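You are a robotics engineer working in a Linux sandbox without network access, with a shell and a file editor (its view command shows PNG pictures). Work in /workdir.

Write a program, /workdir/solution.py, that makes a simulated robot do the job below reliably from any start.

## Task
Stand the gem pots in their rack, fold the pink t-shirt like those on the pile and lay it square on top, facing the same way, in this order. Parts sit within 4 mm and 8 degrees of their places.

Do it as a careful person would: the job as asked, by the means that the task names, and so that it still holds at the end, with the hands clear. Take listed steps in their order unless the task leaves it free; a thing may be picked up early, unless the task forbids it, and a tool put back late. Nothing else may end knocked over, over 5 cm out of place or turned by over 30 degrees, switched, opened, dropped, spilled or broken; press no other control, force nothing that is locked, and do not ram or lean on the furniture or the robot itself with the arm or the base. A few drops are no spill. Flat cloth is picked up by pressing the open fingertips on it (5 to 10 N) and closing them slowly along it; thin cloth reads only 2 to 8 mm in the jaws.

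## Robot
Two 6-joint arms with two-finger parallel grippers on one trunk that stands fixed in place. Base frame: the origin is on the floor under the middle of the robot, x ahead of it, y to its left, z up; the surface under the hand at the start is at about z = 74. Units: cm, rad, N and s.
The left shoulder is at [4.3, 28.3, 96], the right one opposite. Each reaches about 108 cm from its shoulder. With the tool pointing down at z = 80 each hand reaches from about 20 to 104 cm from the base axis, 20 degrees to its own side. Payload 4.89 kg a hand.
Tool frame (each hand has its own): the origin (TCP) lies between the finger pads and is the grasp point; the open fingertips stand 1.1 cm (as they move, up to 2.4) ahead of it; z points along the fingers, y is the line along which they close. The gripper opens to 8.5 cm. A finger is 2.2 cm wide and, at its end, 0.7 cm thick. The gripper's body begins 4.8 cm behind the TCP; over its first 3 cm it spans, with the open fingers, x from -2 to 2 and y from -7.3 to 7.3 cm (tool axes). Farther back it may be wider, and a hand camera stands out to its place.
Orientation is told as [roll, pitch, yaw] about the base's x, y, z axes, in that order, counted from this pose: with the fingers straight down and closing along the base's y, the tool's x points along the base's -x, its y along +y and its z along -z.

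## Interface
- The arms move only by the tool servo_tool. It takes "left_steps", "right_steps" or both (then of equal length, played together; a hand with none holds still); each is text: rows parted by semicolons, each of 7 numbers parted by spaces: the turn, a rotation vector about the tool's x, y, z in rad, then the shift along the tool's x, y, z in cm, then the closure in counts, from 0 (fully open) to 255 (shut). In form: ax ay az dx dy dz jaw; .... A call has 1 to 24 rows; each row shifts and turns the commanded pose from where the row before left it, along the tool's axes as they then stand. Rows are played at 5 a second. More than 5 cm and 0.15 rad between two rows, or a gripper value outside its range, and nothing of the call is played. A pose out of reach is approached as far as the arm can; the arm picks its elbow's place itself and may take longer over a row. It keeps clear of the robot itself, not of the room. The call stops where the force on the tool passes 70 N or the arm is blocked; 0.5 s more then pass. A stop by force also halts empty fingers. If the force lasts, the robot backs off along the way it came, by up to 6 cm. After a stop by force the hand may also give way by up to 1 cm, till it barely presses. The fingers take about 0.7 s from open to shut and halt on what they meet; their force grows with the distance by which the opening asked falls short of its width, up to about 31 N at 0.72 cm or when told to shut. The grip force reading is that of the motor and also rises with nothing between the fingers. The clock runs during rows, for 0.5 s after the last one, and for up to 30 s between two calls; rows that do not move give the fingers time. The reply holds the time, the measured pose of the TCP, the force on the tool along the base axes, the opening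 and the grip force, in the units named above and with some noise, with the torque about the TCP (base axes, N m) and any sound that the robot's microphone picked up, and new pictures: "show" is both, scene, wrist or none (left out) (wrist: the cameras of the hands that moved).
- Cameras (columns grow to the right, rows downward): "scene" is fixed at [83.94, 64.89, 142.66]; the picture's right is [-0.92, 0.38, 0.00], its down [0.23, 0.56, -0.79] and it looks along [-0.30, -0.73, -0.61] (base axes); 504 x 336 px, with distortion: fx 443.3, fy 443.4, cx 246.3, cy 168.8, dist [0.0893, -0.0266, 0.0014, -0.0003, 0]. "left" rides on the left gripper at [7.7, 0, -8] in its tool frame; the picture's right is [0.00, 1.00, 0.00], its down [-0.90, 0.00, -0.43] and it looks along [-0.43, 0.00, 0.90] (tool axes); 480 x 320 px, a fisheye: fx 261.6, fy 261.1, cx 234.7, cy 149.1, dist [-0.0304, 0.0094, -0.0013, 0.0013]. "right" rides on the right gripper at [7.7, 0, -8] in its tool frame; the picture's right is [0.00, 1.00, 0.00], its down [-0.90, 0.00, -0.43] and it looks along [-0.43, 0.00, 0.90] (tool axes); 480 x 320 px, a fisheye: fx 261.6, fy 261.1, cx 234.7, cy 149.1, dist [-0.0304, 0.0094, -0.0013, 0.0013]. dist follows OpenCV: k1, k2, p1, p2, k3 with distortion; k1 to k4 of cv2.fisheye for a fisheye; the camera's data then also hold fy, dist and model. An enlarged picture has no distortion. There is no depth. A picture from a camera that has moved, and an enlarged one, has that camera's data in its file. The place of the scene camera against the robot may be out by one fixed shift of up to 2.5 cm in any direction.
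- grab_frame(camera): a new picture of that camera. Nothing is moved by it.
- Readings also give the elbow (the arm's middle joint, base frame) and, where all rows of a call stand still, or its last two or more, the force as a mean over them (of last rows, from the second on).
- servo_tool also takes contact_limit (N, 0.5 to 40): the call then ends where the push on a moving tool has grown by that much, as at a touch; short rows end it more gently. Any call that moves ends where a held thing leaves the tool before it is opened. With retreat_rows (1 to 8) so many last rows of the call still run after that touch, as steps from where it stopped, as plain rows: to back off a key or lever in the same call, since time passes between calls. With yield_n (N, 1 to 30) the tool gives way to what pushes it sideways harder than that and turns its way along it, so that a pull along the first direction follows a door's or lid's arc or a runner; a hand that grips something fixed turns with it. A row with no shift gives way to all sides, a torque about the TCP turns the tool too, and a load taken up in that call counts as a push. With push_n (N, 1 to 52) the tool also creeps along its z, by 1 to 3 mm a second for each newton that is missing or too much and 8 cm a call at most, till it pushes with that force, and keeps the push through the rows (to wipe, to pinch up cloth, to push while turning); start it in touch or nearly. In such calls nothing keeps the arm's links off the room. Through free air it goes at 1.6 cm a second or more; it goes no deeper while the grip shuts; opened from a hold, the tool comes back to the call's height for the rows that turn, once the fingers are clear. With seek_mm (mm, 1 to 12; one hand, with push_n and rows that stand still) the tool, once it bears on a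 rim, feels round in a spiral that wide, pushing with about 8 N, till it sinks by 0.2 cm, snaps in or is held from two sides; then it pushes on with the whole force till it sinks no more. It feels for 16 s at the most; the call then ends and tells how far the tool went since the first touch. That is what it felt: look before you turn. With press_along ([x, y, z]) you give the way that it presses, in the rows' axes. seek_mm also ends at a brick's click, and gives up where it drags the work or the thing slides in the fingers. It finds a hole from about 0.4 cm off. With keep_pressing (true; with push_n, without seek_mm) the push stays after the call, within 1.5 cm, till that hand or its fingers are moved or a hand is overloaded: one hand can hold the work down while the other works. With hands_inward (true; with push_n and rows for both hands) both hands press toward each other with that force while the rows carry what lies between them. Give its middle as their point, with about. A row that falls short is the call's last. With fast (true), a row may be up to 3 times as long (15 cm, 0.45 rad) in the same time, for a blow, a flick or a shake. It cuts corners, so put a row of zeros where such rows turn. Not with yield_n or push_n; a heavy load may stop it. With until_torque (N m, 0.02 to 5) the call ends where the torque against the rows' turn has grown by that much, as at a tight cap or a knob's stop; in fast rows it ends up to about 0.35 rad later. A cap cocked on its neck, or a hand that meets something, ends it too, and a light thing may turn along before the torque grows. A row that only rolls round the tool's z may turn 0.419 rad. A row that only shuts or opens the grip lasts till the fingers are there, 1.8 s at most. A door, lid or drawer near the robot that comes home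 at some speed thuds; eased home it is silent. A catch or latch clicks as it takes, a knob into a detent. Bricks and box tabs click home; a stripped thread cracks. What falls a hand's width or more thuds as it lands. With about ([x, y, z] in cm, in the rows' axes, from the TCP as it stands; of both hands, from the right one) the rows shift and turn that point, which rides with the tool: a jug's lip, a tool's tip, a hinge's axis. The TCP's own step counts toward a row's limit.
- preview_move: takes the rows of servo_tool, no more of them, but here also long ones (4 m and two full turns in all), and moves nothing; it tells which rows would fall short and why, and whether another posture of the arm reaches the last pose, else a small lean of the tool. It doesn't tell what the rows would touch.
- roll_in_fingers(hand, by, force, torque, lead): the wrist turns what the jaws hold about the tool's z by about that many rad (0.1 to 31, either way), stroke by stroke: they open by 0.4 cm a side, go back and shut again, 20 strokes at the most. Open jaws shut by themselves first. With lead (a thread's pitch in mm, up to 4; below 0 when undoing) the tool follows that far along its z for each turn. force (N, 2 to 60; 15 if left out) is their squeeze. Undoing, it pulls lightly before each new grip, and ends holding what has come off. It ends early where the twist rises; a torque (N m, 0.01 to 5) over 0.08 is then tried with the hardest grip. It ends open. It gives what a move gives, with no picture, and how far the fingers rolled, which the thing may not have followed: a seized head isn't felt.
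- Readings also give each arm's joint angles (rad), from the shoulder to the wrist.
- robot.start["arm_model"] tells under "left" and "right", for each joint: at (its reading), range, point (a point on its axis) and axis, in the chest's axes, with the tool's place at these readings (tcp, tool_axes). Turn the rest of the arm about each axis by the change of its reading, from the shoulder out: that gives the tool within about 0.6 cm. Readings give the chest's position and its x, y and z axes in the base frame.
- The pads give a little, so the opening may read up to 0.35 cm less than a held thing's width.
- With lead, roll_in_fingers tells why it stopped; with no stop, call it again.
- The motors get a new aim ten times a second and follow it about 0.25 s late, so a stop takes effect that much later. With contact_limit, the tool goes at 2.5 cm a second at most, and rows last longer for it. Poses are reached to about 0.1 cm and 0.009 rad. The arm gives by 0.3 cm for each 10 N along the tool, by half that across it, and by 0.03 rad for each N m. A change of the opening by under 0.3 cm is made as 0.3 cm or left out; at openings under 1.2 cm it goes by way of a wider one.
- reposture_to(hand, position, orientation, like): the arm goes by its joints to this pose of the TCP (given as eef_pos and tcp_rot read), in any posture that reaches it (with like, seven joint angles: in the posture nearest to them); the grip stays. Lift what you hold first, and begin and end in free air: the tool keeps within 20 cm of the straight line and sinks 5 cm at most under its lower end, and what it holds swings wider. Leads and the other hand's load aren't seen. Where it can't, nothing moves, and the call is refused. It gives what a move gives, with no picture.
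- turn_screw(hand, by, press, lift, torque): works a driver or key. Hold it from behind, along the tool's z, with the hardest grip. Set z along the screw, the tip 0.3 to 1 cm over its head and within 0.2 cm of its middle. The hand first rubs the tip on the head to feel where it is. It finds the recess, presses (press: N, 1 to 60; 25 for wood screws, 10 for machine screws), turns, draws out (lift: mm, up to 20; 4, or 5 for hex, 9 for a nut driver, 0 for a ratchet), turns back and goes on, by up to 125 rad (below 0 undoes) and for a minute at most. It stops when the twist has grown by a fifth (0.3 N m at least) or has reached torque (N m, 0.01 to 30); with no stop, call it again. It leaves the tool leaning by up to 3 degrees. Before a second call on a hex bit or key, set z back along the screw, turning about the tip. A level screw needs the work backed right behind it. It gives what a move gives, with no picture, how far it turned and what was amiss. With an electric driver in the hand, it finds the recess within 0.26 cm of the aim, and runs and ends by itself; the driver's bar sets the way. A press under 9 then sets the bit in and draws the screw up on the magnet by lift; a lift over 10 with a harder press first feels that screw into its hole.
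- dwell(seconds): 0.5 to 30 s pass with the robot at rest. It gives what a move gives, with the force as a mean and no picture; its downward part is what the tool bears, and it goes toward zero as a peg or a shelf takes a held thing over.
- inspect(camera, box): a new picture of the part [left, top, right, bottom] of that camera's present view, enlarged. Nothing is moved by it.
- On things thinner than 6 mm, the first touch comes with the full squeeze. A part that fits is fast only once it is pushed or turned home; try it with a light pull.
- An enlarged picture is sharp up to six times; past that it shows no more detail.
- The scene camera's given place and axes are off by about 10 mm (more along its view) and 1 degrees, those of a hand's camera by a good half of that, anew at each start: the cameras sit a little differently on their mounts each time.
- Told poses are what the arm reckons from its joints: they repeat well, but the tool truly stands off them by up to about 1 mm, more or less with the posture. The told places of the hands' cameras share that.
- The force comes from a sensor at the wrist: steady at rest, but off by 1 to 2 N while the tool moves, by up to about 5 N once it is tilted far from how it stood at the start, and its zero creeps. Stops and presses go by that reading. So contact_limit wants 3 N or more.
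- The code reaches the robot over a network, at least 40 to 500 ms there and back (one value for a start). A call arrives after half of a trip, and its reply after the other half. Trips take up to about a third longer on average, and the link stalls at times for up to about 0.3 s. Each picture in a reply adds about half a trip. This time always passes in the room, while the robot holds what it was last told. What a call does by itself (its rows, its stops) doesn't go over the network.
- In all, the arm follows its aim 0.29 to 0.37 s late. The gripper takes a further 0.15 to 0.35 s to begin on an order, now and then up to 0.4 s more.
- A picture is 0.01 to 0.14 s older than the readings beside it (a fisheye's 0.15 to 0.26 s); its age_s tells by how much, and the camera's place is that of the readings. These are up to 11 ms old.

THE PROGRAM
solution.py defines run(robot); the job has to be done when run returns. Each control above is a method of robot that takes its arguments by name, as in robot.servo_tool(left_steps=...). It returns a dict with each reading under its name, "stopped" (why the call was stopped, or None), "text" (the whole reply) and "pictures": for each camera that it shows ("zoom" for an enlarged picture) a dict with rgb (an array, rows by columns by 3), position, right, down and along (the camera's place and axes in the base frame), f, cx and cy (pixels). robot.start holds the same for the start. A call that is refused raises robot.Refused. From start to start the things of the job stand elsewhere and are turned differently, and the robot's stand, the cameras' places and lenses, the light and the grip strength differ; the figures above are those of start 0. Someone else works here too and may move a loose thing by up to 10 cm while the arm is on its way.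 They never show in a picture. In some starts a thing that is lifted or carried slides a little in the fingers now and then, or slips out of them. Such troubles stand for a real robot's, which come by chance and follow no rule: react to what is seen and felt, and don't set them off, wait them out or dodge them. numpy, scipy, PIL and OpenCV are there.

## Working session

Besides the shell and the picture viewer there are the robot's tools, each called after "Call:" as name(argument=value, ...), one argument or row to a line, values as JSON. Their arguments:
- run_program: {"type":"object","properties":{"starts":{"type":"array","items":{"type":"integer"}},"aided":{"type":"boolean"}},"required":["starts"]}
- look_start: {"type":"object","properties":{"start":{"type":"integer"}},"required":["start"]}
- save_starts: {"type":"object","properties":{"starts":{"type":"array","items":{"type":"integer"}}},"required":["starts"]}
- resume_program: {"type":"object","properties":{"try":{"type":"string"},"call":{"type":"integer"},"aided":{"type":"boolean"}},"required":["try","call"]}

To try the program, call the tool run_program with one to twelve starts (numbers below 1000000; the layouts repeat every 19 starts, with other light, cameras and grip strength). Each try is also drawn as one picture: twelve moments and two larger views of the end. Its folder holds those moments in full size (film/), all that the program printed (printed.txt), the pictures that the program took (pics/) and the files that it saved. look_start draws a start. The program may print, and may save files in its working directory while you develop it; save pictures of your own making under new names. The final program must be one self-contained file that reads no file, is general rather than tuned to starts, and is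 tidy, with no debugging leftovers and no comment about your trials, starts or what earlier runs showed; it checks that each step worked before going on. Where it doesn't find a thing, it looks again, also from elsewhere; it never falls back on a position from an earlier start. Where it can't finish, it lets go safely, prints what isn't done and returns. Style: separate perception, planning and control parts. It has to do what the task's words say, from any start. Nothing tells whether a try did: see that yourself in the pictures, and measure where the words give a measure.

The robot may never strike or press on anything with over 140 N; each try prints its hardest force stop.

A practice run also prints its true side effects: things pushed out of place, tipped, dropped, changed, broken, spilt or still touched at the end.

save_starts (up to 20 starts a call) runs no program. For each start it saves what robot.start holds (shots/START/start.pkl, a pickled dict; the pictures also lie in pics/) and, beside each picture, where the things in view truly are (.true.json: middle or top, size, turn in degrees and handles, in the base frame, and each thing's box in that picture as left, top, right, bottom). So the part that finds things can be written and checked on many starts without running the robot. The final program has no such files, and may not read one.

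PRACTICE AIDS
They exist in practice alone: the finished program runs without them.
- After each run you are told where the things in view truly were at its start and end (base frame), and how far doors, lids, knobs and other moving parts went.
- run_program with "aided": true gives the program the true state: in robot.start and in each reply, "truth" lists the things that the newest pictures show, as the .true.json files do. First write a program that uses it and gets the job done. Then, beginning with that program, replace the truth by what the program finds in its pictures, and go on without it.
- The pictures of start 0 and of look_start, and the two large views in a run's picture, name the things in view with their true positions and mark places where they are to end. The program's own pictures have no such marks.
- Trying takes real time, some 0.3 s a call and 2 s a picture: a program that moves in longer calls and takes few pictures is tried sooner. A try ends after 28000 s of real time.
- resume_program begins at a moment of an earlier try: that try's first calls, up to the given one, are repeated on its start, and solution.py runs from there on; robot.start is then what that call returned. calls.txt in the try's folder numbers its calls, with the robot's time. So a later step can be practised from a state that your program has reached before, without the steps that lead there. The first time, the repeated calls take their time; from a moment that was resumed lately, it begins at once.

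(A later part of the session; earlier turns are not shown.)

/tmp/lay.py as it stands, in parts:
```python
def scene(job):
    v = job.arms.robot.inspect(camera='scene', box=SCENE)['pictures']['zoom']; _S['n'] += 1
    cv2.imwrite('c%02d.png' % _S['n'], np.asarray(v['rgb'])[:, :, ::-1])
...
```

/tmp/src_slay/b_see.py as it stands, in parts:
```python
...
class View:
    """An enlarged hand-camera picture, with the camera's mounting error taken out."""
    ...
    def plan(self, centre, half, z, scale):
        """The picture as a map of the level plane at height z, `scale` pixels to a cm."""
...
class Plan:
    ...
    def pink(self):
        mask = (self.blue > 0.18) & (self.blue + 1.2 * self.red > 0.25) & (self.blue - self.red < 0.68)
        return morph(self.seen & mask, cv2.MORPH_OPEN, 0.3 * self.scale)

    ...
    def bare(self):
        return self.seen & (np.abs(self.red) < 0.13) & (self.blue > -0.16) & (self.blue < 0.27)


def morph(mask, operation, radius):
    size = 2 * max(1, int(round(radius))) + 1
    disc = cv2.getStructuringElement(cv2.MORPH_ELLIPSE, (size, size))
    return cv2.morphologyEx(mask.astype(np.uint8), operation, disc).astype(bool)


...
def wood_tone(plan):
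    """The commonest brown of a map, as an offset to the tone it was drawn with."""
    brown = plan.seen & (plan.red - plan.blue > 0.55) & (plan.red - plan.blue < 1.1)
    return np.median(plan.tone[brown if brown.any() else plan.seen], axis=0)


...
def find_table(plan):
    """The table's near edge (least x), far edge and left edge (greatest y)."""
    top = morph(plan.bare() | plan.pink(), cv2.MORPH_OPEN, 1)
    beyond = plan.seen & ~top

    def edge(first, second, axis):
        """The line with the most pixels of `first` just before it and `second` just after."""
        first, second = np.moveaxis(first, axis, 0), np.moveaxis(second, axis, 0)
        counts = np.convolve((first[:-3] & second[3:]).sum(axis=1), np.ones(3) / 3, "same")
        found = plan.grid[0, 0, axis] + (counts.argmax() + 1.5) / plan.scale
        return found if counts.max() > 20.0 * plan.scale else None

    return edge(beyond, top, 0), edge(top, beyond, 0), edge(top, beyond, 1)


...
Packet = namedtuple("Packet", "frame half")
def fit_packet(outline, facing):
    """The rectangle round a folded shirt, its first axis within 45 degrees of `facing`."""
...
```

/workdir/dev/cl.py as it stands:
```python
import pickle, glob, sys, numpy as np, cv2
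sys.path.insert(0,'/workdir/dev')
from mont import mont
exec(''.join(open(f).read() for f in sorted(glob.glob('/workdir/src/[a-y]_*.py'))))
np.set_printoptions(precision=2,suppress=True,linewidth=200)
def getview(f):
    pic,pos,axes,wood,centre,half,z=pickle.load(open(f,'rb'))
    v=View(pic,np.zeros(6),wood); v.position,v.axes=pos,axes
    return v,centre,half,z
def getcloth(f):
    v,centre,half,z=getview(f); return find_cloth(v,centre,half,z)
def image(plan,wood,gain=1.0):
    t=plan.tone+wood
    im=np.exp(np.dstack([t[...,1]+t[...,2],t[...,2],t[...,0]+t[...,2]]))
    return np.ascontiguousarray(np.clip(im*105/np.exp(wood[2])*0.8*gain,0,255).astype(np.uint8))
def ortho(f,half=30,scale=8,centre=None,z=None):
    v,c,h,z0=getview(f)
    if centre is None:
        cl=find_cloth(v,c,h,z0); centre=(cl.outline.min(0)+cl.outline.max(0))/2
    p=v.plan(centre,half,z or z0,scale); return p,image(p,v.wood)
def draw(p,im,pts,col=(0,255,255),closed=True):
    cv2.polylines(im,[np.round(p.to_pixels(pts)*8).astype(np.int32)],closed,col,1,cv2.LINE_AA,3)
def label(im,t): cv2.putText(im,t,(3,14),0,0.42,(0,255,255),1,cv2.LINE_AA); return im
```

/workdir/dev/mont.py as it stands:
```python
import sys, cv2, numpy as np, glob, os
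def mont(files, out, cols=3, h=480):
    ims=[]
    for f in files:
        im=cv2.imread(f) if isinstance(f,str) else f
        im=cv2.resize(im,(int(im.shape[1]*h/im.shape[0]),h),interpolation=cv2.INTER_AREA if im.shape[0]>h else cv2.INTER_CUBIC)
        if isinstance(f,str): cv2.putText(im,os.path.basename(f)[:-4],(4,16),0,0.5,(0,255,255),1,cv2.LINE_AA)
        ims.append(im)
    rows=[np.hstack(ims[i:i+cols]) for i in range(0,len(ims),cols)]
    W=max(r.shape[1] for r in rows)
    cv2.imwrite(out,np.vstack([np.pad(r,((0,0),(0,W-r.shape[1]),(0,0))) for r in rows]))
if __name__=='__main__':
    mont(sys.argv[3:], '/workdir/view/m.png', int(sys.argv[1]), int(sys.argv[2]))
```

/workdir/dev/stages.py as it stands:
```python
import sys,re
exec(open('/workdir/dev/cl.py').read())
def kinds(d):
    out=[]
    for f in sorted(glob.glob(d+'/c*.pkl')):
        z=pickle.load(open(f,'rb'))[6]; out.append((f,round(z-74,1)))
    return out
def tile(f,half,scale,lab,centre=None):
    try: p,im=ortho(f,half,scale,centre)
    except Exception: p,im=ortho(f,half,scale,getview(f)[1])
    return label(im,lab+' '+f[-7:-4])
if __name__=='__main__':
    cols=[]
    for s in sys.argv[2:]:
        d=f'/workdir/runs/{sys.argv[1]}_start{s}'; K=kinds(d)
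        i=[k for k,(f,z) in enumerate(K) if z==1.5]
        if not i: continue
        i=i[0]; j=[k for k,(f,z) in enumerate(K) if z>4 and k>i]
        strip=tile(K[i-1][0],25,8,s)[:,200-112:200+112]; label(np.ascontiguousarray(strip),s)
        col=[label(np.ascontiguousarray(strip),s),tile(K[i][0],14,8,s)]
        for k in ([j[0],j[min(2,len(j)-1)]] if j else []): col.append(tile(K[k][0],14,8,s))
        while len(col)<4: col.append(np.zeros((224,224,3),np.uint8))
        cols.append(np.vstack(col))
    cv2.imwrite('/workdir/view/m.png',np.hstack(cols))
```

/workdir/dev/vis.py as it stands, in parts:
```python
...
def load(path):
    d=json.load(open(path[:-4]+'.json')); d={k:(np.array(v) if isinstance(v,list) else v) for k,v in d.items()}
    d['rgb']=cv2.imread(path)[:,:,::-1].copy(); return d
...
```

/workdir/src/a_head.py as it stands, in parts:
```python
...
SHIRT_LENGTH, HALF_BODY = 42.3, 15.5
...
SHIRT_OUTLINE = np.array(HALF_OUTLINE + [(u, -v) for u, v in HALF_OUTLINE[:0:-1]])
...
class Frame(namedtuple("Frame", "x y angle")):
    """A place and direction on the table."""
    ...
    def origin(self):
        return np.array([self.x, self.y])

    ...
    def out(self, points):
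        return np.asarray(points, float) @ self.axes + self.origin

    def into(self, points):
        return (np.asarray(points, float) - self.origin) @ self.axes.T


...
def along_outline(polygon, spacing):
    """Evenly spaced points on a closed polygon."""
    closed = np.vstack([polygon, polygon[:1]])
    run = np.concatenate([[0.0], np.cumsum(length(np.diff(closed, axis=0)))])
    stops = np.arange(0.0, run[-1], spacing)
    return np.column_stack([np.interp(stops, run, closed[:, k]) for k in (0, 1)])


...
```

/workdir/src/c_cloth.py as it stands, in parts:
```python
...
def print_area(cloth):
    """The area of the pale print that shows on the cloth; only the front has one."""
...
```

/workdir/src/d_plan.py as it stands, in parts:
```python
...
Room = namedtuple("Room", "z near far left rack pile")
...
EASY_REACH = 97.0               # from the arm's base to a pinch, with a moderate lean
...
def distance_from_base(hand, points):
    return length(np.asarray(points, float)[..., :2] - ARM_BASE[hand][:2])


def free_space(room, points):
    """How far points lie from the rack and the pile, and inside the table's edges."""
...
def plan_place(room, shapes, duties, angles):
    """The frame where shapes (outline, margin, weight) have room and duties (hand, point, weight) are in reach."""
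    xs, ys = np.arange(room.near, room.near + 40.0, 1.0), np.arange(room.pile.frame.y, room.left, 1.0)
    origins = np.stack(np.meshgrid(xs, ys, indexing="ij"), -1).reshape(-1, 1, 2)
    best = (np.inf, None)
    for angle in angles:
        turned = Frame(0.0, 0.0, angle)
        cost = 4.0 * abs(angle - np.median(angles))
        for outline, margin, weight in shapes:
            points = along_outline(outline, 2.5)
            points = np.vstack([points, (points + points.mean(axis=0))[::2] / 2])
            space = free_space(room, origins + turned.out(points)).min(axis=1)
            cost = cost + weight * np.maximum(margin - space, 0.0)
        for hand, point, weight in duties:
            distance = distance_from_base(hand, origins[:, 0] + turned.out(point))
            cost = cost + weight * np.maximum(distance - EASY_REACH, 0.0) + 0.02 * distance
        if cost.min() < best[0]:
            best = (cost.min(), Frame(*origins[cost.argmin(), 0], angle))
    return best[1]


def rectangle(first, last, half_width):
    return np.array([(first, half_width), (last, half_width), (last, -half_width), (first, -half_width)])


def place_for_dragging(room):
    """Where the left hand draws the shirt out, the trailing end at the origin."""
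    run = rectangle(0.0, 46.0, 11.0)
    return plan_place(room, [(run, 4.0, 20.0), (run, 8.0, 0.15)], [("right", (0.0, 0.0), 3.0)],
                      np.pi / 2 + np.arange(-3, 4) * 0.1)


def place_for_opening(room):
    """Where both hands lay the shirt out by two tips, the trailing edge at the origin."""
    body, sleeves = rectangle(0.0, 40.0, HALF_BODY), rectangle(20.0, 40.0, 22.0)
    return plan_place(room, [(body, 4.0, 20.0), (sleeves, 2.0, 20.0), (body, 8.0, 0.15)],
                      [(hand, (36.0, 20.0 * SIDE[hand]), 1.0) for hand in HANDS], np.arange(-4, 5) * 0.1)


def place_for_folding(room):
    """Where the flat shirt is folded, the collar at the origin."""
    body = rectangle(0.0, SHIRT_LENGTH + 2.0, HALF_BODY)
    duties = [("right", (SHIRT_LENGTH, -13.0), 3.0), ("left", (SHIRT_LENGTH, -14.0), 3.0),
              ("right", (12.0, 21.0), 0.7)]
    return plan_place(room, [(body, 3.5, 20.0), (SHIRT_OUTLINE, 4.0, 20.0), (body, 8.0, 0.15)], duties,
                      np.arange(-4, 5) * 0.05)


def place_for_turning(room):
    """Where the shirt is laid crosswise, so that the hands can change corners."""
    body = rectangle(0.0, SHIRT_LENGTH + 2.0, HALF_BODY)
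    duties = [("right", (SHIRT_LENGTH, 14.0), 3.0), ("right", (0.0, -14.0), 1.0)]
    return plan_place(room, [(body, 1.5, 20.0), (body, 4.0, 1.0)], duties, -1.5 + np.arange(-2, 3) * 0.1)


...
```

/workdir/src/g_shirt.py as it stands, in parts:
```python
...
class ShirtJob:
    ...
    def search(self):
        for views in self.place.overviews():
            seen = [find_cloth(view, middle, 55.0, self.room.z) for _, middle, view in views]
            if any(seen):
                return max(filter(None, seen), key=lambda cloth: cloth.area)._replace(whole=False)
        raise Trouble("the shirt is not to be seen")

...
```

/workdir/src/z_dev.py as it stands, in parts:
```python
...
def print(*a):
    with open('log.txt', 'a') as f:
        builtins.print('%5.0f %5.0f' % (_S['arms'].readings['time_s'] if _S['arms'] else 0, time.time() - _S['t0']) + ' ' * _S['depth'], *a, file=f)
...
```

```bash
cd /workdir; cat > /tmp/t28.py <<'E'
exec(open('/workdir/dev/cl.py').read())
import json
def pic(f):
    j=json.load(open(f[:-4]+'.json')); j['rgb']=cv2.imread(f)[...,::-1]; return j
ims=[]
for s in (35,32,19):
    P=pic(f'/workdir/runs/032_start{s}/pics/002_zoom.png')
    v=View(P,np.zeros(6),np.zeros(3)); mid=np.array([62.,28.])
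    wood=wood_tone(v.plan(mid*(1,.6),22,74,2)); v=View(P,np.zeros(6),wood)
    p=v.plan(mid,55,74,2); print(s,find_table(p))
    top=morph(p.bare()|p.pink(),cv2.MORPH_OPEN,1)
    ims+= [image(v.plan(mid,55,74,4),wood), np.dstack([top*255,top*255,(p.seen&~top)*120+top*255]).astype(np.uint8)]
mont(ims,'/workdir/view/m.png',4,380)
E
python3 /tmp/t28.py
```

```text
35 (np.float64(75.75), np.float64(77.25), np.float64(44.25))
32 (None, np.float64(94.75), np.float64(58.75))
19 (np.float64(30.25), np.float64(98.75), np.float64(53.25))
```

View /workdir/view/m.png

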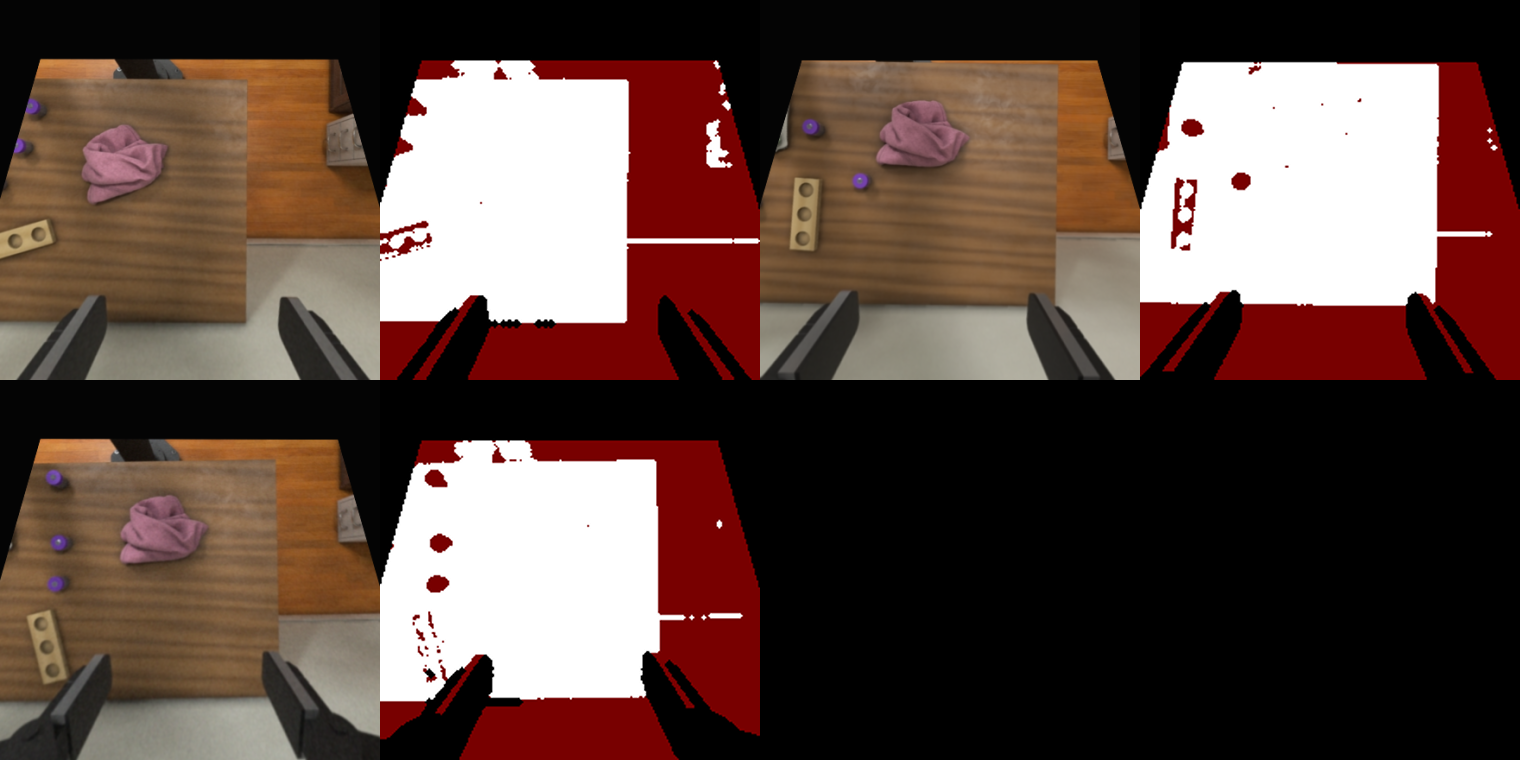

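```bash
cd /workdir; cat > /tmp/t29.py <<'E'
exec(open('/workdir/dev/cl.py').read())
import re,json
for d in sorted(glob.glob('/workdir/runs/032_*')):
    goal=None
    for l in open(d+'/log.txt'):
        m=re.search(r'< place_for_folding .*= \((.*)\)',l)
        if m: goal=Frame(*map(float,m.group(1).split()))
        m=re.search(r'< lies_flat .*= \((.*)\)',l)
        if m and goal:
            f=Frame(*map(float,m.group(1).split()))
            print(d[-2:],'goal',np.array(goal),'collar err',goal.into(f.origin),'hem err',goal.into(f.out((42.3,0)))-(42.3,0)); goal=None
print(open(glob.glob('/workdir/shots/11/pics/*scene.true.json')[0]).read()[:1500])
E
python3 /tmp/t29.py
```

```text
19 goal [38.25 13.98  0.  ] collar err [ 0.5  -1.65] hem err [0.47 0.04]
19 goal [38.25 14.32  0.  ] collar err [ 9.96 11.19] hem err [-28.08 -30.9 ]
19 goal [38.25 14.32  0.  ] collar err [ 0.98 -0.62] hem err [0.97 0.23]
20 goal [36.75 14.17  0.  ] collar err [ 0.47 -0.13] hem err [0.47 0.29]
22 goal [48.25  8.9   0.  ] collar err [ 0.6  -0.58] hem err [ 0.6  -0.58]
23 goal [33.75 15.48  0.  ] collar err [ 0.44 -0.39] hem err [ 0.44 -0.81]
26 goal [42.75 16.38  0.  ] collar err [ 0.86 -1.09] hem err [ 0.85 -0.24]
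28 goal [37.75 22.76  0.05] collar err [ 0.64 -1.39] hem err [0.57 1.14]
30 goal [38.75 38.89  0.  ] collar err [ 2.23 -1.51] hem err [ 2.21 -0.24]
31 goal [46.75 18.48  0.  ] collar err [ 0.89 -1.6 ] hem err [0.86 0.09]
31 goal [46.75 17.93  0.  ] collar err [ 1.07 -1.67] hem err [1.04 0.02]
32 goal [32.75 15.33  0.  ] collar err [ 1.62 -1.85] hem err [1.52 1.11]
34 goal [34.25 10.2   0.  ] collar err [ 1.37 -2.25] hem err [1.29 0.29]
{"time_s": 0.0, "things": [{"name": "pot rack", "centre": [75.7, 9.1, 74.8], "size": [20.0, 6.8, 1.7], "yaw": 92.0, "tilt": 0, "foot_top_z": [74.0, 75.7], "box": [130, 161, 213, 212]}, {"name": "gem pot", "centre": [44.9, 21.5, 75.9], "size": [4.0, 4.0, 3.8], "yaw": 72.0, "tilt": 0, "foot_top_z": [74.0, 77.8], "box": [219, 256, 242, 287]}, {"name": "gem pot", "centre": [58.0, 6.6, 75.9], "size": [4.0, 4.0, 3.8], "yaw": 44.0, "tilt": 0, "foot_top_z": [74.0, 77.8], "box": [225, 194, 244, 218]}, {"name": "gem pot", "centre": [49.0, 12.5, 75.9], "size": [4.0, 4.0, 3.8], "yaw": -60.0, "tilt": 0, "foot_top_z": [74.0, 77.8], "box": [237, 224, 258, 251]}, {"name": "pink t-shirt", "centre": [61.2, 36.1, 76.6], "corners": [[49.5, 35.3, 74.5], [58.2, 26.5, 77.1], [73.7, 31.1, 74.7], [60.3, 47.5, 74.8]], "top_z": 81.3, "own_corners": [[63.0, 36.1, 74.1], [57.8, 40.2, 74.1], [54.5, 42.8, 74.5], [70.0, 31.6, 74.1]], "lies_open": 0.24, "neck": [56.9, 46.8, 74.1], "box": [49, 228, 169, 342]}, {"name": "folded green t-shirt", "centre": [50.6, -13.2, 77.1], "size": [18.9, 22.9, 2.1], "yaw": -90.0, "tilt": 0, "foot_top_z": [76.1, 78.2], "box": [262, 150, 372, 212]}, {"name": "folded white t-shirt", "centre": [51.6, -12.9, 75.0], "size": [18.9, 22.9, 2.1], "yaw": -92.0, "tilt": 0, "foot_top_z": [73.8, 76.2], "box": [258, 176, 367, 220]}, {"name": "wide petal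 ring", "centre": [60.8, -36.7, 75.1], "size": [10.9, 10.3, 2.3], "yaw": -90.0, "tilt": 0, "foot_top_z": [74.0, 76.3], "box": [312, 126, 350
```

```bash
cd /workdir; python3 - <<'E'
p='src/b_see.py'; s=open(p).read()
s=s.replace("top = morph(plan.bare() | plan.pink(), cv2.MORPH_OPEN, 1)","top = morph(plan.bare() | plan.pink(), cv2.MORPH_OPEN, 2.0 * plan.scale)")
open(p,'w').write(s)
p='src/d_plan.py'; s=open(p).read()
s=s.replace("""            cost = cost + weight * np.maximum(distance - EASY_REACH, 0.0) + 0.02 * distance
""","""            strain = np.maximum(distance - EASY_REACH, 0.0)
            cost = cost + weight * strain * (1.0 + strain / 4.0) + 0.02 * distance
""")
old=s[s.index("def place_for_folding"):s.index("def place_for_turning")]
new='''def place_for_folding(room):
    """Where the flat shirt is folded, the collar at the origin."""
    body = rectangle(0.0, SHIRT_LENGTH + 2.0, HALF_BODY)
    shapes = [(body, 2.5, 30.0), (body, 4.0, 3.0), (body, 8.0, 0.15), (SHIRT_OUTLINE, 1.5, 30.0), (SHIRT_OUTLINE, 4.0, 3.0)]
    duties = [("right", (SHIRT_LENGTH, -7.0), 3.0), ("left", (SHIRT_LENGTH, -14.0), 3.0), ("right", (12.0, 21.0), 0.05)]
    return plan_place(room, shapes, duties, np.arange(-6, 7) * 0.05)


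'''
s=s.replace(old,new)
open(p,'w').write(s)
E
cat > dev/places.py <<'E'
exec(open('/workdir/dev/cl.py').read())
import json
def room_of(s):
    T=json.load(open(glob.glob(f'/workdir/shots/{s}/pics/*scene.true.json')[0]))['things']
    g=lambda n:[t for t in T if n in t['name']][0]
    r,p=g('rack'),g('green'); px,py=p['centre'][:2]; w=g('white')['centre']
    near=w[0]-17.0
    return Room(74.,near,near+70,w[1]+83.5,Frame(*r['centre'][:2],np.radians(r['yaw'])),Packet(Frame(px,py,np.radians(p['yaw']+90)),np.array([10.9,9.])))
if __name__=='__main__':
  for s in range(19):
    try: R=room_of(s)
    except Exception as e: print(s,'?'); continue
    f=place_for_folding(R); body=f.out(along_outline(rectangle(0,44.3,15.5),1))
    d=lambda h,p:distance_from_base(h,f.out(p))
    print(s,'near %.0f left %.0f'%(R.near,R.left),'rack',np.array(R.rack),'fold',np.array(f),'space %.1f %.1f'%(free_space(R,body).min(),free_space(R,f.out(along_outline(SHIRT_OUTLINE,1))).min()),
      'R-halve %.0f R-hem %.0f R-Lsleeve %.0f L-Rhem %.0f'%(d('right',(42.3,-7)),d('right',(42.3,-13.7)),d('right',(11,22)),d('left',(42,-14))),'open',np.array(place_for_opening(R)),'drag',np.array(place_for_dragging(R)))
E
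python3 dev/places.py; python3 /tmp/t28.py
```

```text
0 near 30 left 51 rack [ 83.2  -12.9    0.23] fold [37.7 14.3  0. ] space 8.0 8.1 R-halve 89 R-hem 85 R-Lsleeve 89 L-Rhem 85 open [37.7 13.3  0. ] drag [ 48.7  -13.7    1.57]
1 near 30 left 57 rack [ 71.   -20.5    1.43] fold [38.2 13.9  0. ] space 8.0 7.5 R-halve 89 R-hem 86 R-Lsleeve 89 L-Rhem 85 open [38.2 13.9  0. ] drag [49.2  -9.1   1.57]
2 near 36 left 64 rack [ 84.9  -14.4    1.13] fold [43.8 19.7  0. ] space 8.0 6.1 R-halve 97 R-hem 93 R-Lsleeve 97 L-Rhem 88 open [43.8 18.7  0. ] drag [54.8  -0.3   1.57]
3 near 42 left 48 rack [ 91.7  -30.8    1.22] fold [48.7 10.1  0. ] space 7.0 7.1 R-halve 96 R-hem 93 R-Lsleeve 92 L-Rhem 96 open [49.7  3.1  0. ] drag [ 60.7  -16.9    1.57]
4 near 26 left 62 rack [ 80.   -18.5    0.79] fold [34.1 15.6  0. ] space 8.0 4.4 R-halve 87 R-hem 83 R-Lsleeve 89 L-Rhem 81 open [34.1 12.6  0. ] drag [45.1  -3.4   1.57]
5 near 38 left 57 rack [ 86.4  -13.    -1.06] fold [44.5 18.3  0. ] space 5.4 5.4 R-halve 97 R-hem 93 R-Lsleeve 96 L-Rhem 89 open [46.5 21.3  0. ] drag [57.5  -7.7   1.57]
6 near 25 left 59 rack [ 77.4  -12.3    0.54] fold [33.4 16.4  0. ] space 8.0 7.7 R-halve 87 R-hem 83 R-Lsleeve 89 L-Rhem 80 open [33.4 13.4  0. ] drag [44.4  -4.6   1.57]
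7 near 36 left 48 rack [ 88.4  -16.6   -0.65] fold [43.8 15.9  0. ] space 8.0 8.1 R-halve 95 R-hem 91 R-Lsleeve 94 L-Rhem 89 open [43.8 16.9  0. ] drag [ 54.8  -18.1    1.57]
8 near 41 left 61 rack [ 84.1  -14.9    0.05] fold [46.3 14.8  0. ] space 5.0 4.5 R-halve 96 R-hem 93 R-Lsleeve 94 L-Rhem 92 open [49.3 12.8  0. ] drag [60.3  -3.2   1.57]
9 near 34 left 68 rack [80.8  -5.1   1.64] fold [39.5 25.2  0. ] space 4.6 4.7 R-halve 97 R-hem 93 R-Lsleeve 100 L-Rhem 82 open [42.5 29.2  0. ] drag [53.5   3.2   1.57]
10 near 32 left 52 rack [ 78.3  -27.4   -1.03] fold [39.6  6.3  0. ] space 7.9 5.1 R-halve 86 R-hem 83 R-Lsleeve 83 L-Rhem 90 open [39.6  7.3  0. ] drag [ 50.6  -12.7    1.57]
11 near 35 left 71 rack [75.7   9.1   1.61] fold [37.6 37.8  0. ] space 3.0 3.1 R-halve 104 R-hem 99 R-Lsleeve 110 L-Rhem 76 open [40.6 43.8  0. ] drag [53.6   4.8   1.57]
12 near 44 left 52 rack [ 91.8  -13.    -2.23] fold [47.7 13.9  0. ] space 3.6 4.1 R-halve 97 R-hem 94 R-Lsleeve 94 L-Rhem 94 open [51.7 18.9  0. ] drag [ 62.7  -12.1    1.57]
13 near 24 left 57 rack [ 68.8  -12.3    3.09] fold [32.  15.2  0. ] space 8.0 7.8 R-halve 85 R-hem 81 R-Lsleeve 87 L-Rhem 79 open [32.  16.2  0. ] drag [43.   -2.8   1.57]
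14 near 42 left 52 rack [81.9  -6.4  -1.27] fold [44.8 22.9  0. ] space 3.0 3.1 R-halve 100 R-hem 96 R-Lsleeve 100 L-Rhem 87 open [51.8 27.9  0. ] drag [ 58.8  -13.1    1.57]
15 near 25 left 57 rack [ 68.4  -31.2   -0.09] fold [33.3 10.9  0. ] space 8.0 3.8 R-halve 83 R-hem 80 R-Lsleeve 84 L-Rhem 83 open [33.3  8.9  0. ] drag [44.3  -6.1   1.57]
16 near 29 left 41 rack [ 76.1  -20.9    1.87] fold [37.  13.5  0. ] space 8.0 3.9 R-halve 88 R-hem 84 R-Lsleeve 88 L-Rhem 84 open [37.  14.5  0. ] drag [ 48.   -23.5    1.57]
17 near 39 left 57 rack [85.4  -7.   -2.64] fold [44.  19.3  0. ] space 4.9 5.1 R-halve 97 R-hem 93 R-Lsleeve 97 L-Rhem 88 open [47.  22.3  0. ] drag [58.   -4.7   1.57]
18 near 40 left 56 rack [ 87.7  -21.3   -1.34] fold [48.  12.1  0. ] space 7.4 5.7 R-halve 97 R-hem 93 R-Lsleeve 93 L-Rhem 95 open [48.  13.1  0. ] drag [59.   -7.9   1.57]
35 (np.float64(29.75), np.float64(99.75), np.float64(44.25))
32 (None, np.float64(94.75), np.float64(58.75))
19 (np.float64(30.25), np.float64(98.75), np.float64(53.25))
```

```bash
cd /workdir; for s in 23 26 27 28 30 31 32; do echo "== $s"; grep -B2 -A6 -E "STOP stopped|Pots: no pot" runs/032_start$s/log.txt | grep -vE "lid \(|force on the tool c.*(7[89]|80)\.[0-9]+\] F" | sed -E 's/ +/ /g; s/the commanded pose is now.*back//' | grep -E "held|Pots: no|sight_pot|< pick|TEXT" | cut -c1-260 | head -8; done; ls runs/032_start27/pics | grep zoom.png | tr '\n' ' '
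```

```text
== 23
 40 39 < sight_pot ( [57.14 -3.84] 7.00) = ([57.34 -3.89] 77.23 True) 
 48 45 < pick = (right -0.80 0.00) [45.01, 47.06, 107.94] F[-0.5, 0.1, -0.2] o8.52 | [57.35, -3.91, 83.98] F[-0.1, -0.4, -0.9] o3.88
 50 47 STOP stopped in row 7 (right hand): the held thing left the tool; the commanded pose is now the measured one [45.01, 47.06, 107.94] F[-0.5, 0.2, -0.2] o8.52 | [73.01, -20.63, 85.5] F[0.0, 0.3, -0.1] o0.04
 50 47 Pots: a move was stopped: stopped in row 7 (right hand): the held thing left the tool; the commanded pose is now the measured one
 65 61 < sight_pot ( [ 66.56 -15.28] 7.00) = ([ 66.75 -15.45] 77.24 True) 
 72 66 < pick = (right -0.80 0.00) [45.06, 46.95, 107.94] F[-0.2, -0.3, -0.3] o8.48 | [66.72, -15.51, 84.05] F[-0.4, -0.1, -0.8] o3.96
 90 84 < sight_pot ( [49.5 -4.08] 7.00) = ([49.61 -4.2 ] 77.26 True) 
== 26
 75 68 < sight_pot ( [ 41.38 -12.05] 7.00) = ([ 41.31 -12.2 ] 77.03 True) 
 84 74 < pick = (right 1.00 0.00) [44.99, 47.05, 107.92] F[0.0, 0.3, -0.1] o8.53 | [41.33, -12.22, 84.01] F[-0.2, 1.4, -1.3] o3.96
 87 77 STOP stopped in row 11 (right hand): the held thing left the tool; the commanded pose is now the measured one [44.99, 47.06, 107.92] F[-0.1, -0.4, -0.3] o8.53 | [76.91, -12.94, 85.3] F[0.7, -0.3, 0.4] o0.00
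 87 77 Pots: a move was stopped: stopped in row 11 (right hand): the held thing left the tool; the commanded pose is now the measured one
 102 91 < sight_pot ( [ 71.26 -11.63] 7.00) = ([ 71.47 -12.09] 77.06 True) 
== 27
 69 59 < sight_pot ( [65.9 10.65] 7.00) = ([66.11 10.7 ] 77.15 True) 
 76 64 < pick = (right -1.50 0.00) [45.04, 47.02, 107.89] F[-0.6, -0.6, -0.7] o8.51 | [66.1, 10.64, 84.06] F[-0.1, -0.2, -0.5] o3.91
 78 66 STOP stopped in row 7 (right hand): the held thing left the tool; the commanded pose is now the measured one [45.03, 47.04, 107.89] F[-0.6, -0.4, 0.2] o8.51 | [76.19, -5.58, 85.07] F[-0.1, -0.6, -0.2] o2.20
 78 66 Pots: a move was stopped: stopped in row 7 (right hand): the held thing left the tool; the commanded pose is now the measured one
 98 83 < sight_pot ( [71.94 0.68] 7.00) = ([72.39 0.53] 77.19 True) 
 126 110 < sight_pot ( [53.56 16.5 ] 7.00) = ([53.82 16.29] 77.16 True) 
 134 115 < pick = (right -1.50 0.00) [45.17, 47.06, 108.01] F[-1.4, -0.5, 0.5] o8.51 | [53.79, 16.31, 84.04] F[0.2, -0.5, -0.7] o3.88
 137 119 STOP stopped in row 11 (right hand): the held thing left the tool; the commanded pose is now the measured one [45.16, 47.05, 108.02] F[-1.2, 0.3, 0.1] o8.51 | [80.53, -8.92, 85.36] F[-0.6, -0.3, 0.2] o1.48
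== 28
 43 38 < sight_pot ( [68.5 1.76] 7.00) = ([68.7 1.69] 77.20 True) 
 49 41 Pots: no pot is between the fingers
 69 58 < sight_pot ( [55.54 3.85] 7.00) = ([55.54 3.67] 77.22 True) 
 77 64 < pick = (left 0.10 0.00) [55.55, 3.66, 84.06] F[-0.6, -1.0, -1.1] o3.92 | [45.02, -47.05, 108.09] F[-0.5, 0.0, -0.1] o8.52
 100 85 < sight_pot ( [65.42 11.09] 7.00) = ([65.46 10.95] 77.13 True) 
== 30
 72 68 < sight_pot ( [49.05 12.55] 7.00) = ([49. 12.52] 77.11 True) 
 98 92 < sight_pot ( [45.01 21.39] 7.00) = ([44.93 21.55] 77.12 True) 
== 31
 69 60 < sight_pot ( [54.88 -7.65] 7.00) = ([54.95 -7.69] 77.02 True) 
 98 85 < sight_pot ( [48.47 0.42] 7.00) = ([48.48 0.57] 76.98 True) 
 106 90 STOP stopped in row 3 (right hand): the held thing left the tool; the commanded pose is now the measured one [45.08, 46.95, 107.91] F[0.3, 0.1, 0.4] o8.53 | [48.41, 0.61, 84.08] F[-0.2, -0.3, -1.1] o0.00
 106 90 Pots: a move was stopped: stopped in row 3 (right hand): the held thing left the tool; the commanded pose is now the measured one
== 32
 83 73 < sight_pot ( [59.22 3.9 ] 7.00) = ([59.07 4.05] 77.29 True) 
 113 99 < sight_pot ( [ 65.81 -27.26] 7.00) = ([ 65.91 -27.39] 77.25 True) 
 120 103 Pots: no pot is between the fingers
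 135 120 < sight_pot ( [ 58.65 -26.9 ] 7.00) = ([ 58.54 -26.75] 77.24 True) 
002_zoom.png 003_zoom.png 006_zoom.png 008_zoom.png 011_zoom.png 015_zoom.png 017_zoom.png 020_zoom.png 022_zoom.png 025_zoom.png 032_zoom.png 034_zoom.png 043_zoom.png 045_zoom.png 059_zoom.png 061_zoom.png 062_zoom.png 065_zoom.png 072_zoom.png 073_zoom.png 082_zoom.png 085_zoom.png 096_zoom.png 098_zoom.png 099_zoom.png 102_zoom.png 104_zoom.png 107_zoom.png 110_zoom.png 111_zoom.png 113_zoom.png 115_zoom.png 119_zoom.png 121_zoom.png 122_zoom.png 125_zoom.png 127_zoom.png 130_zoom.png 133_zoom.png 134_zoom.png 136_zoom.png 138_zoom.png 142_zoom.png 144_zoom.png 145_zoom.png 148_zoom.png 150_zoom.png 153_zoom.png 155_zoom.png 156_zoom.png 159_zoom.png 161_zoom.png 164_zoom.png 
```

```bash
cd /workdir; sed -E 's/ +/ /g' runs/032_start27/log.txt | awk '$1>=137 && $1<175' | cut -c1-200 | head -24; d=runs/032_start27/pics; python3 dev/mont.py 4 340 $d/{096,102,104,107}_zoom.png
```

```text
 137 119 STOP stopped in row 11 (right hand): the held thing left the tool; the commanded pose is now the measured one [45.16, 47.05, 108.02] F[-1.2, 0.3, 0.1] o8.51 | [80.53, -8.92, 85.36] F[-0.6, -0
 137 119 Pots: a move was stopped: stopped in row 11 (right hand): the held thing left the tool; the commanded pose is now the measured one
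 143 125 lid ([ 77.31 -15.02] 77.66 True) dz -0.27 dxy 
 143 125 lid ([ 84.12 -14.87] 77.73 True) dz -0.20 dxy 
 143 125 < inspect_rack () = (2) 
 143 125 rack (84.03 -14.89 0.04) seated err [[0.08, 0.14], [0.09, 0.02]]
 146 130 < plan_pot ( [71.53 1.35] [ 90.83 -14.62] ([ 77.31 -15.02] [ 84.12 -14.87])) = (right 0.00 0.00 -1.50) 
 152 135 < sight_pot ( [71.53 1.35] 7.00) = None 
 154 138 < sight_pot ( [71.53 1.35] 20.00) = None 
 154 138 Pots: a pot is no longer where it was
 159 144 lid ([ 77.31 -15.02] 77.67 True) dz -0.26 dxy 
 159 144 lid ([ 84.13 -14.86] 77.75 True) dz -0.18 dxy 
 159 144 < inspect_rack () = (2) 
 159 144 rack (84.04 -14.88 0.04) seated err [[0.06, 0.14], [0.08, 0.02]]
 163 150 < plan_pot ( [71.54 1.45] [ 90.84 -14.6 ] ([ 77.31 -15.02] [ 84.13 -14.86])) = (right 0.00 0.00 -1.50) 
 168 155 < sight_pot ( [71.54 1.45] 7.00) = None 
 171 158 < sight_pot ( [71.54 1.45] 20.00) = None 
 171 158 Pots: a pot is no longer where it was
```

View /workdir/view/m.png

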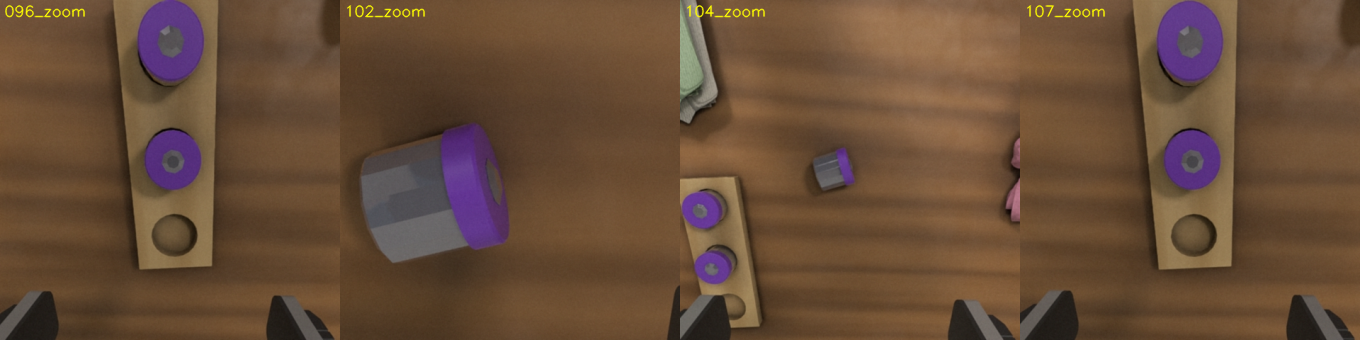

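```bash
cd /workdir; cat > /tmp/t30.py <<'E'
exec(open('/workdir/dev/stages.py').read().split("if __name__")[0])
for f in ['033_start20/c02','032_start26/c09','032_start28/c10','032_start20/c10','032_start32/c09','032_start19/c10','032_start23/c10','032_start31/c10']:
    c=getcloth('/workdir/runs/'+f+'.pkl'); k=fit_packet(c.outline,0)
    inner=morph(c.mask,cv2.MORPH_ERODE,c.plan.scale); pale=(c.plan.red<np.median(c.plan.red[inner])-0.13)&inner
    P=k.frame.into(c.plan.grid[pale])
    L=cv2.GaussianBlur(c.plan.light,(0,0),1); dark=(cv2.morphologyEx(L,cv2.MORPH_BLACKHAT,np.ones((9,9),np.uint8))>0.2)&inner
    U=k.frame.into(c.plan.grid)[...,0]
    print(f,'print %.1f'%print_area(c),'mid',np.median(P,0) if len(P) else '','ext',np.percentile(P,[2,98],axis=0).T.ravel() if len(P) else '','creases body %.1f collar end %.1f'%((dark&(U<2)).sum()/25,(dark&(U>=2)).sum()/25))
import json
def pic(f):
    j=json.load(open(f[:-4]+'.json')); j['rgb']=cv2.imread(f)[...,::-1]; return j
P=pic('/workdir/runs/032_start27/pics/003_zoom.png'); v=View(P,np.zeros(6),np.zeros(3)); wood=wood_tone(v.plan(np.array([62.,-13]),22,74,2))
v=View(pic('/workdir/runs/032_start27/pics/104_zoom.png'),np.zeros(6),wood); p=v.plan((72.6,-0.3),4,76,2)
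print(np.round(p.red[2:-2,2:-2],2)); print(np.round(p.blue[2:-2,2:-2],2))
E
python3 /tmp/t30.py
```

```text
033_start20/c02 print 28.6 mid [-4.36 -1.05] ext [-8.89  0.36 -5.68  3.25] creases body 1.5 collar end 18.6
032_start26/c09 print 29.0 mid [-3.62 -1.37] ext [-7.92  1.12 -5.94  3.28] creases body 0.8 collar end 6.8
032_start28/c10 print 27.7 mid [-4.52 -0.48] ext [-8.84  0.05 -4.97  4.02] creases body 5.7 collar end 9.7
032_start20/c10 print 3.2 mid [-8.48 -2.94] ext [-9.22 -7.4  -4.51  0.45] creases body 31.1 collar end 25.1
032_start32/c09 print 13.2 mid [-6.49 -1.03] ext [-9.17 -4.   -4.67  2.75] creases body 23.2 collar end 23.4
032_start19/c10 print 0.0 mid  ext  creases body 29.7 collar end 22.5
032_start23/c10 print 0.0 mid  ext  creases body 39.7 collar end 29.6
032_start31/c10 print 0.0 mid  ext  creases body 26.9 collar end 26.6
[[-0.   -0.02 -0.03 -0.02 -0.03 -0.03 -0.02 -0.   -0.01 -0.02 -0.01 -0.01]
 [ 0.01 -0.01 -0.03 -0.03 -0.04  0.01  0.21  0.22  0.02 -0.02 -0.01 -0.02]
 [ 0.   -0.03 -0.08 -0.13 -0.18 -0.12  0.25  0.26  0.08 -0.02 -0.01 -0.01]
 [-0.06 -0.2  -0.25 -0.27 -0.27 -0.24  0.11  0.19  0.09 -0.03 -0.01 -0.02]
 [-0.13 -0.28 -0.28 -0.29 -0.28 -0.27  0.03  0.22  0.12 -0.04 -0.01 -0.01]
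 [-0.11 -0.28 -0.29 -0.28 -0.28 -0.28 -0.08  0.23  0.2  -0.01 -0.   -0.01]
 [-0.07 -0.26 -0.27 -0.27 -0.27 -0.27 -0.19  0.19  0.22  0.1  -0.    0.  ]
 [-0.04 -0.23 -0.27 -0.28 -0.28 -0.28 -0.26  0.05  0.23  0.16  0.   -0.  ]
 [-0.   -0.17 -0.27 -0.28 -0.28 -0.27 -0.24 -0.03  0.21  0.14  0.   -0.  ]
 [ 0.01 -0.06 -0.23 -0.22 -0.19 -0.13 -0.09 -0.01  0.03 -0.    0.    0.01]
 [-0.   -0.   -0.05 -0.04 -0.02 -0.02 -0.01 -0.01 -0.01 -0.01  0.    0.01]
 [ 0.01  0.    0.01  0.   -0.01 -0.01 -0.01 -0.   -0.   -0.01  0.    0.01]]
[[ 0.04  0.06  0.08  0.09  0.1   0.11  0.16  0.21  0.1   0.09  0.08  0.08]
 [ 0.02  0.05  0.08  0.1   0.13  0.41  1.04  1.08  0.29  0.1   0.09  0.08]
 [ 0.02  0.1   0.19  0.28  0.35  0.62  1.28  1.27  0.59  0.11  0.1   0.09]
 [ 0.15  0.37  0.4   0.43  0.45  0.53  1.11  1.22  0.83  0.13  0.09  0.08]
 [ 0.26  0.43  0.44  0.44  0.44  0.47  0.99  1.26  1.04  0.24  0.08  0.07]
 [ 0.22  0.42  0.44  0.44  0.42  0.43  0.8   1.27  1.19  0.41  0.07  0.05]
 [ 0.13  0.39  0.41  0.41  0.4   0.4   0.59  1.21  1.25  0.7   0.07  0.04]
 [ 0.02  0.34  0.4   0.4   0.39  0.39  0.43  0.99  1.25  0.92  0.1   0.01]
 [-0.03  0.26  0.38  0.38  0.38  0.37  0.37  0.74  1.13  0.83  0.1  -0.  ]
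 [-0.07  0.09  0.34  0.35  0.31  0.26  0.17  0.2   0.3   0.11  0.   -0.01]
 [-0.07 -0.06  0.11  0.11  0.04 -0.01 -0.01 -0.01  0.   -0.01 -0.01 -0.02]
 [-0.04 -0.04 -0.01 -0.01  0.01  0.01  0.01  0.01  0.01  0.   -0.01 -0.02]]
```

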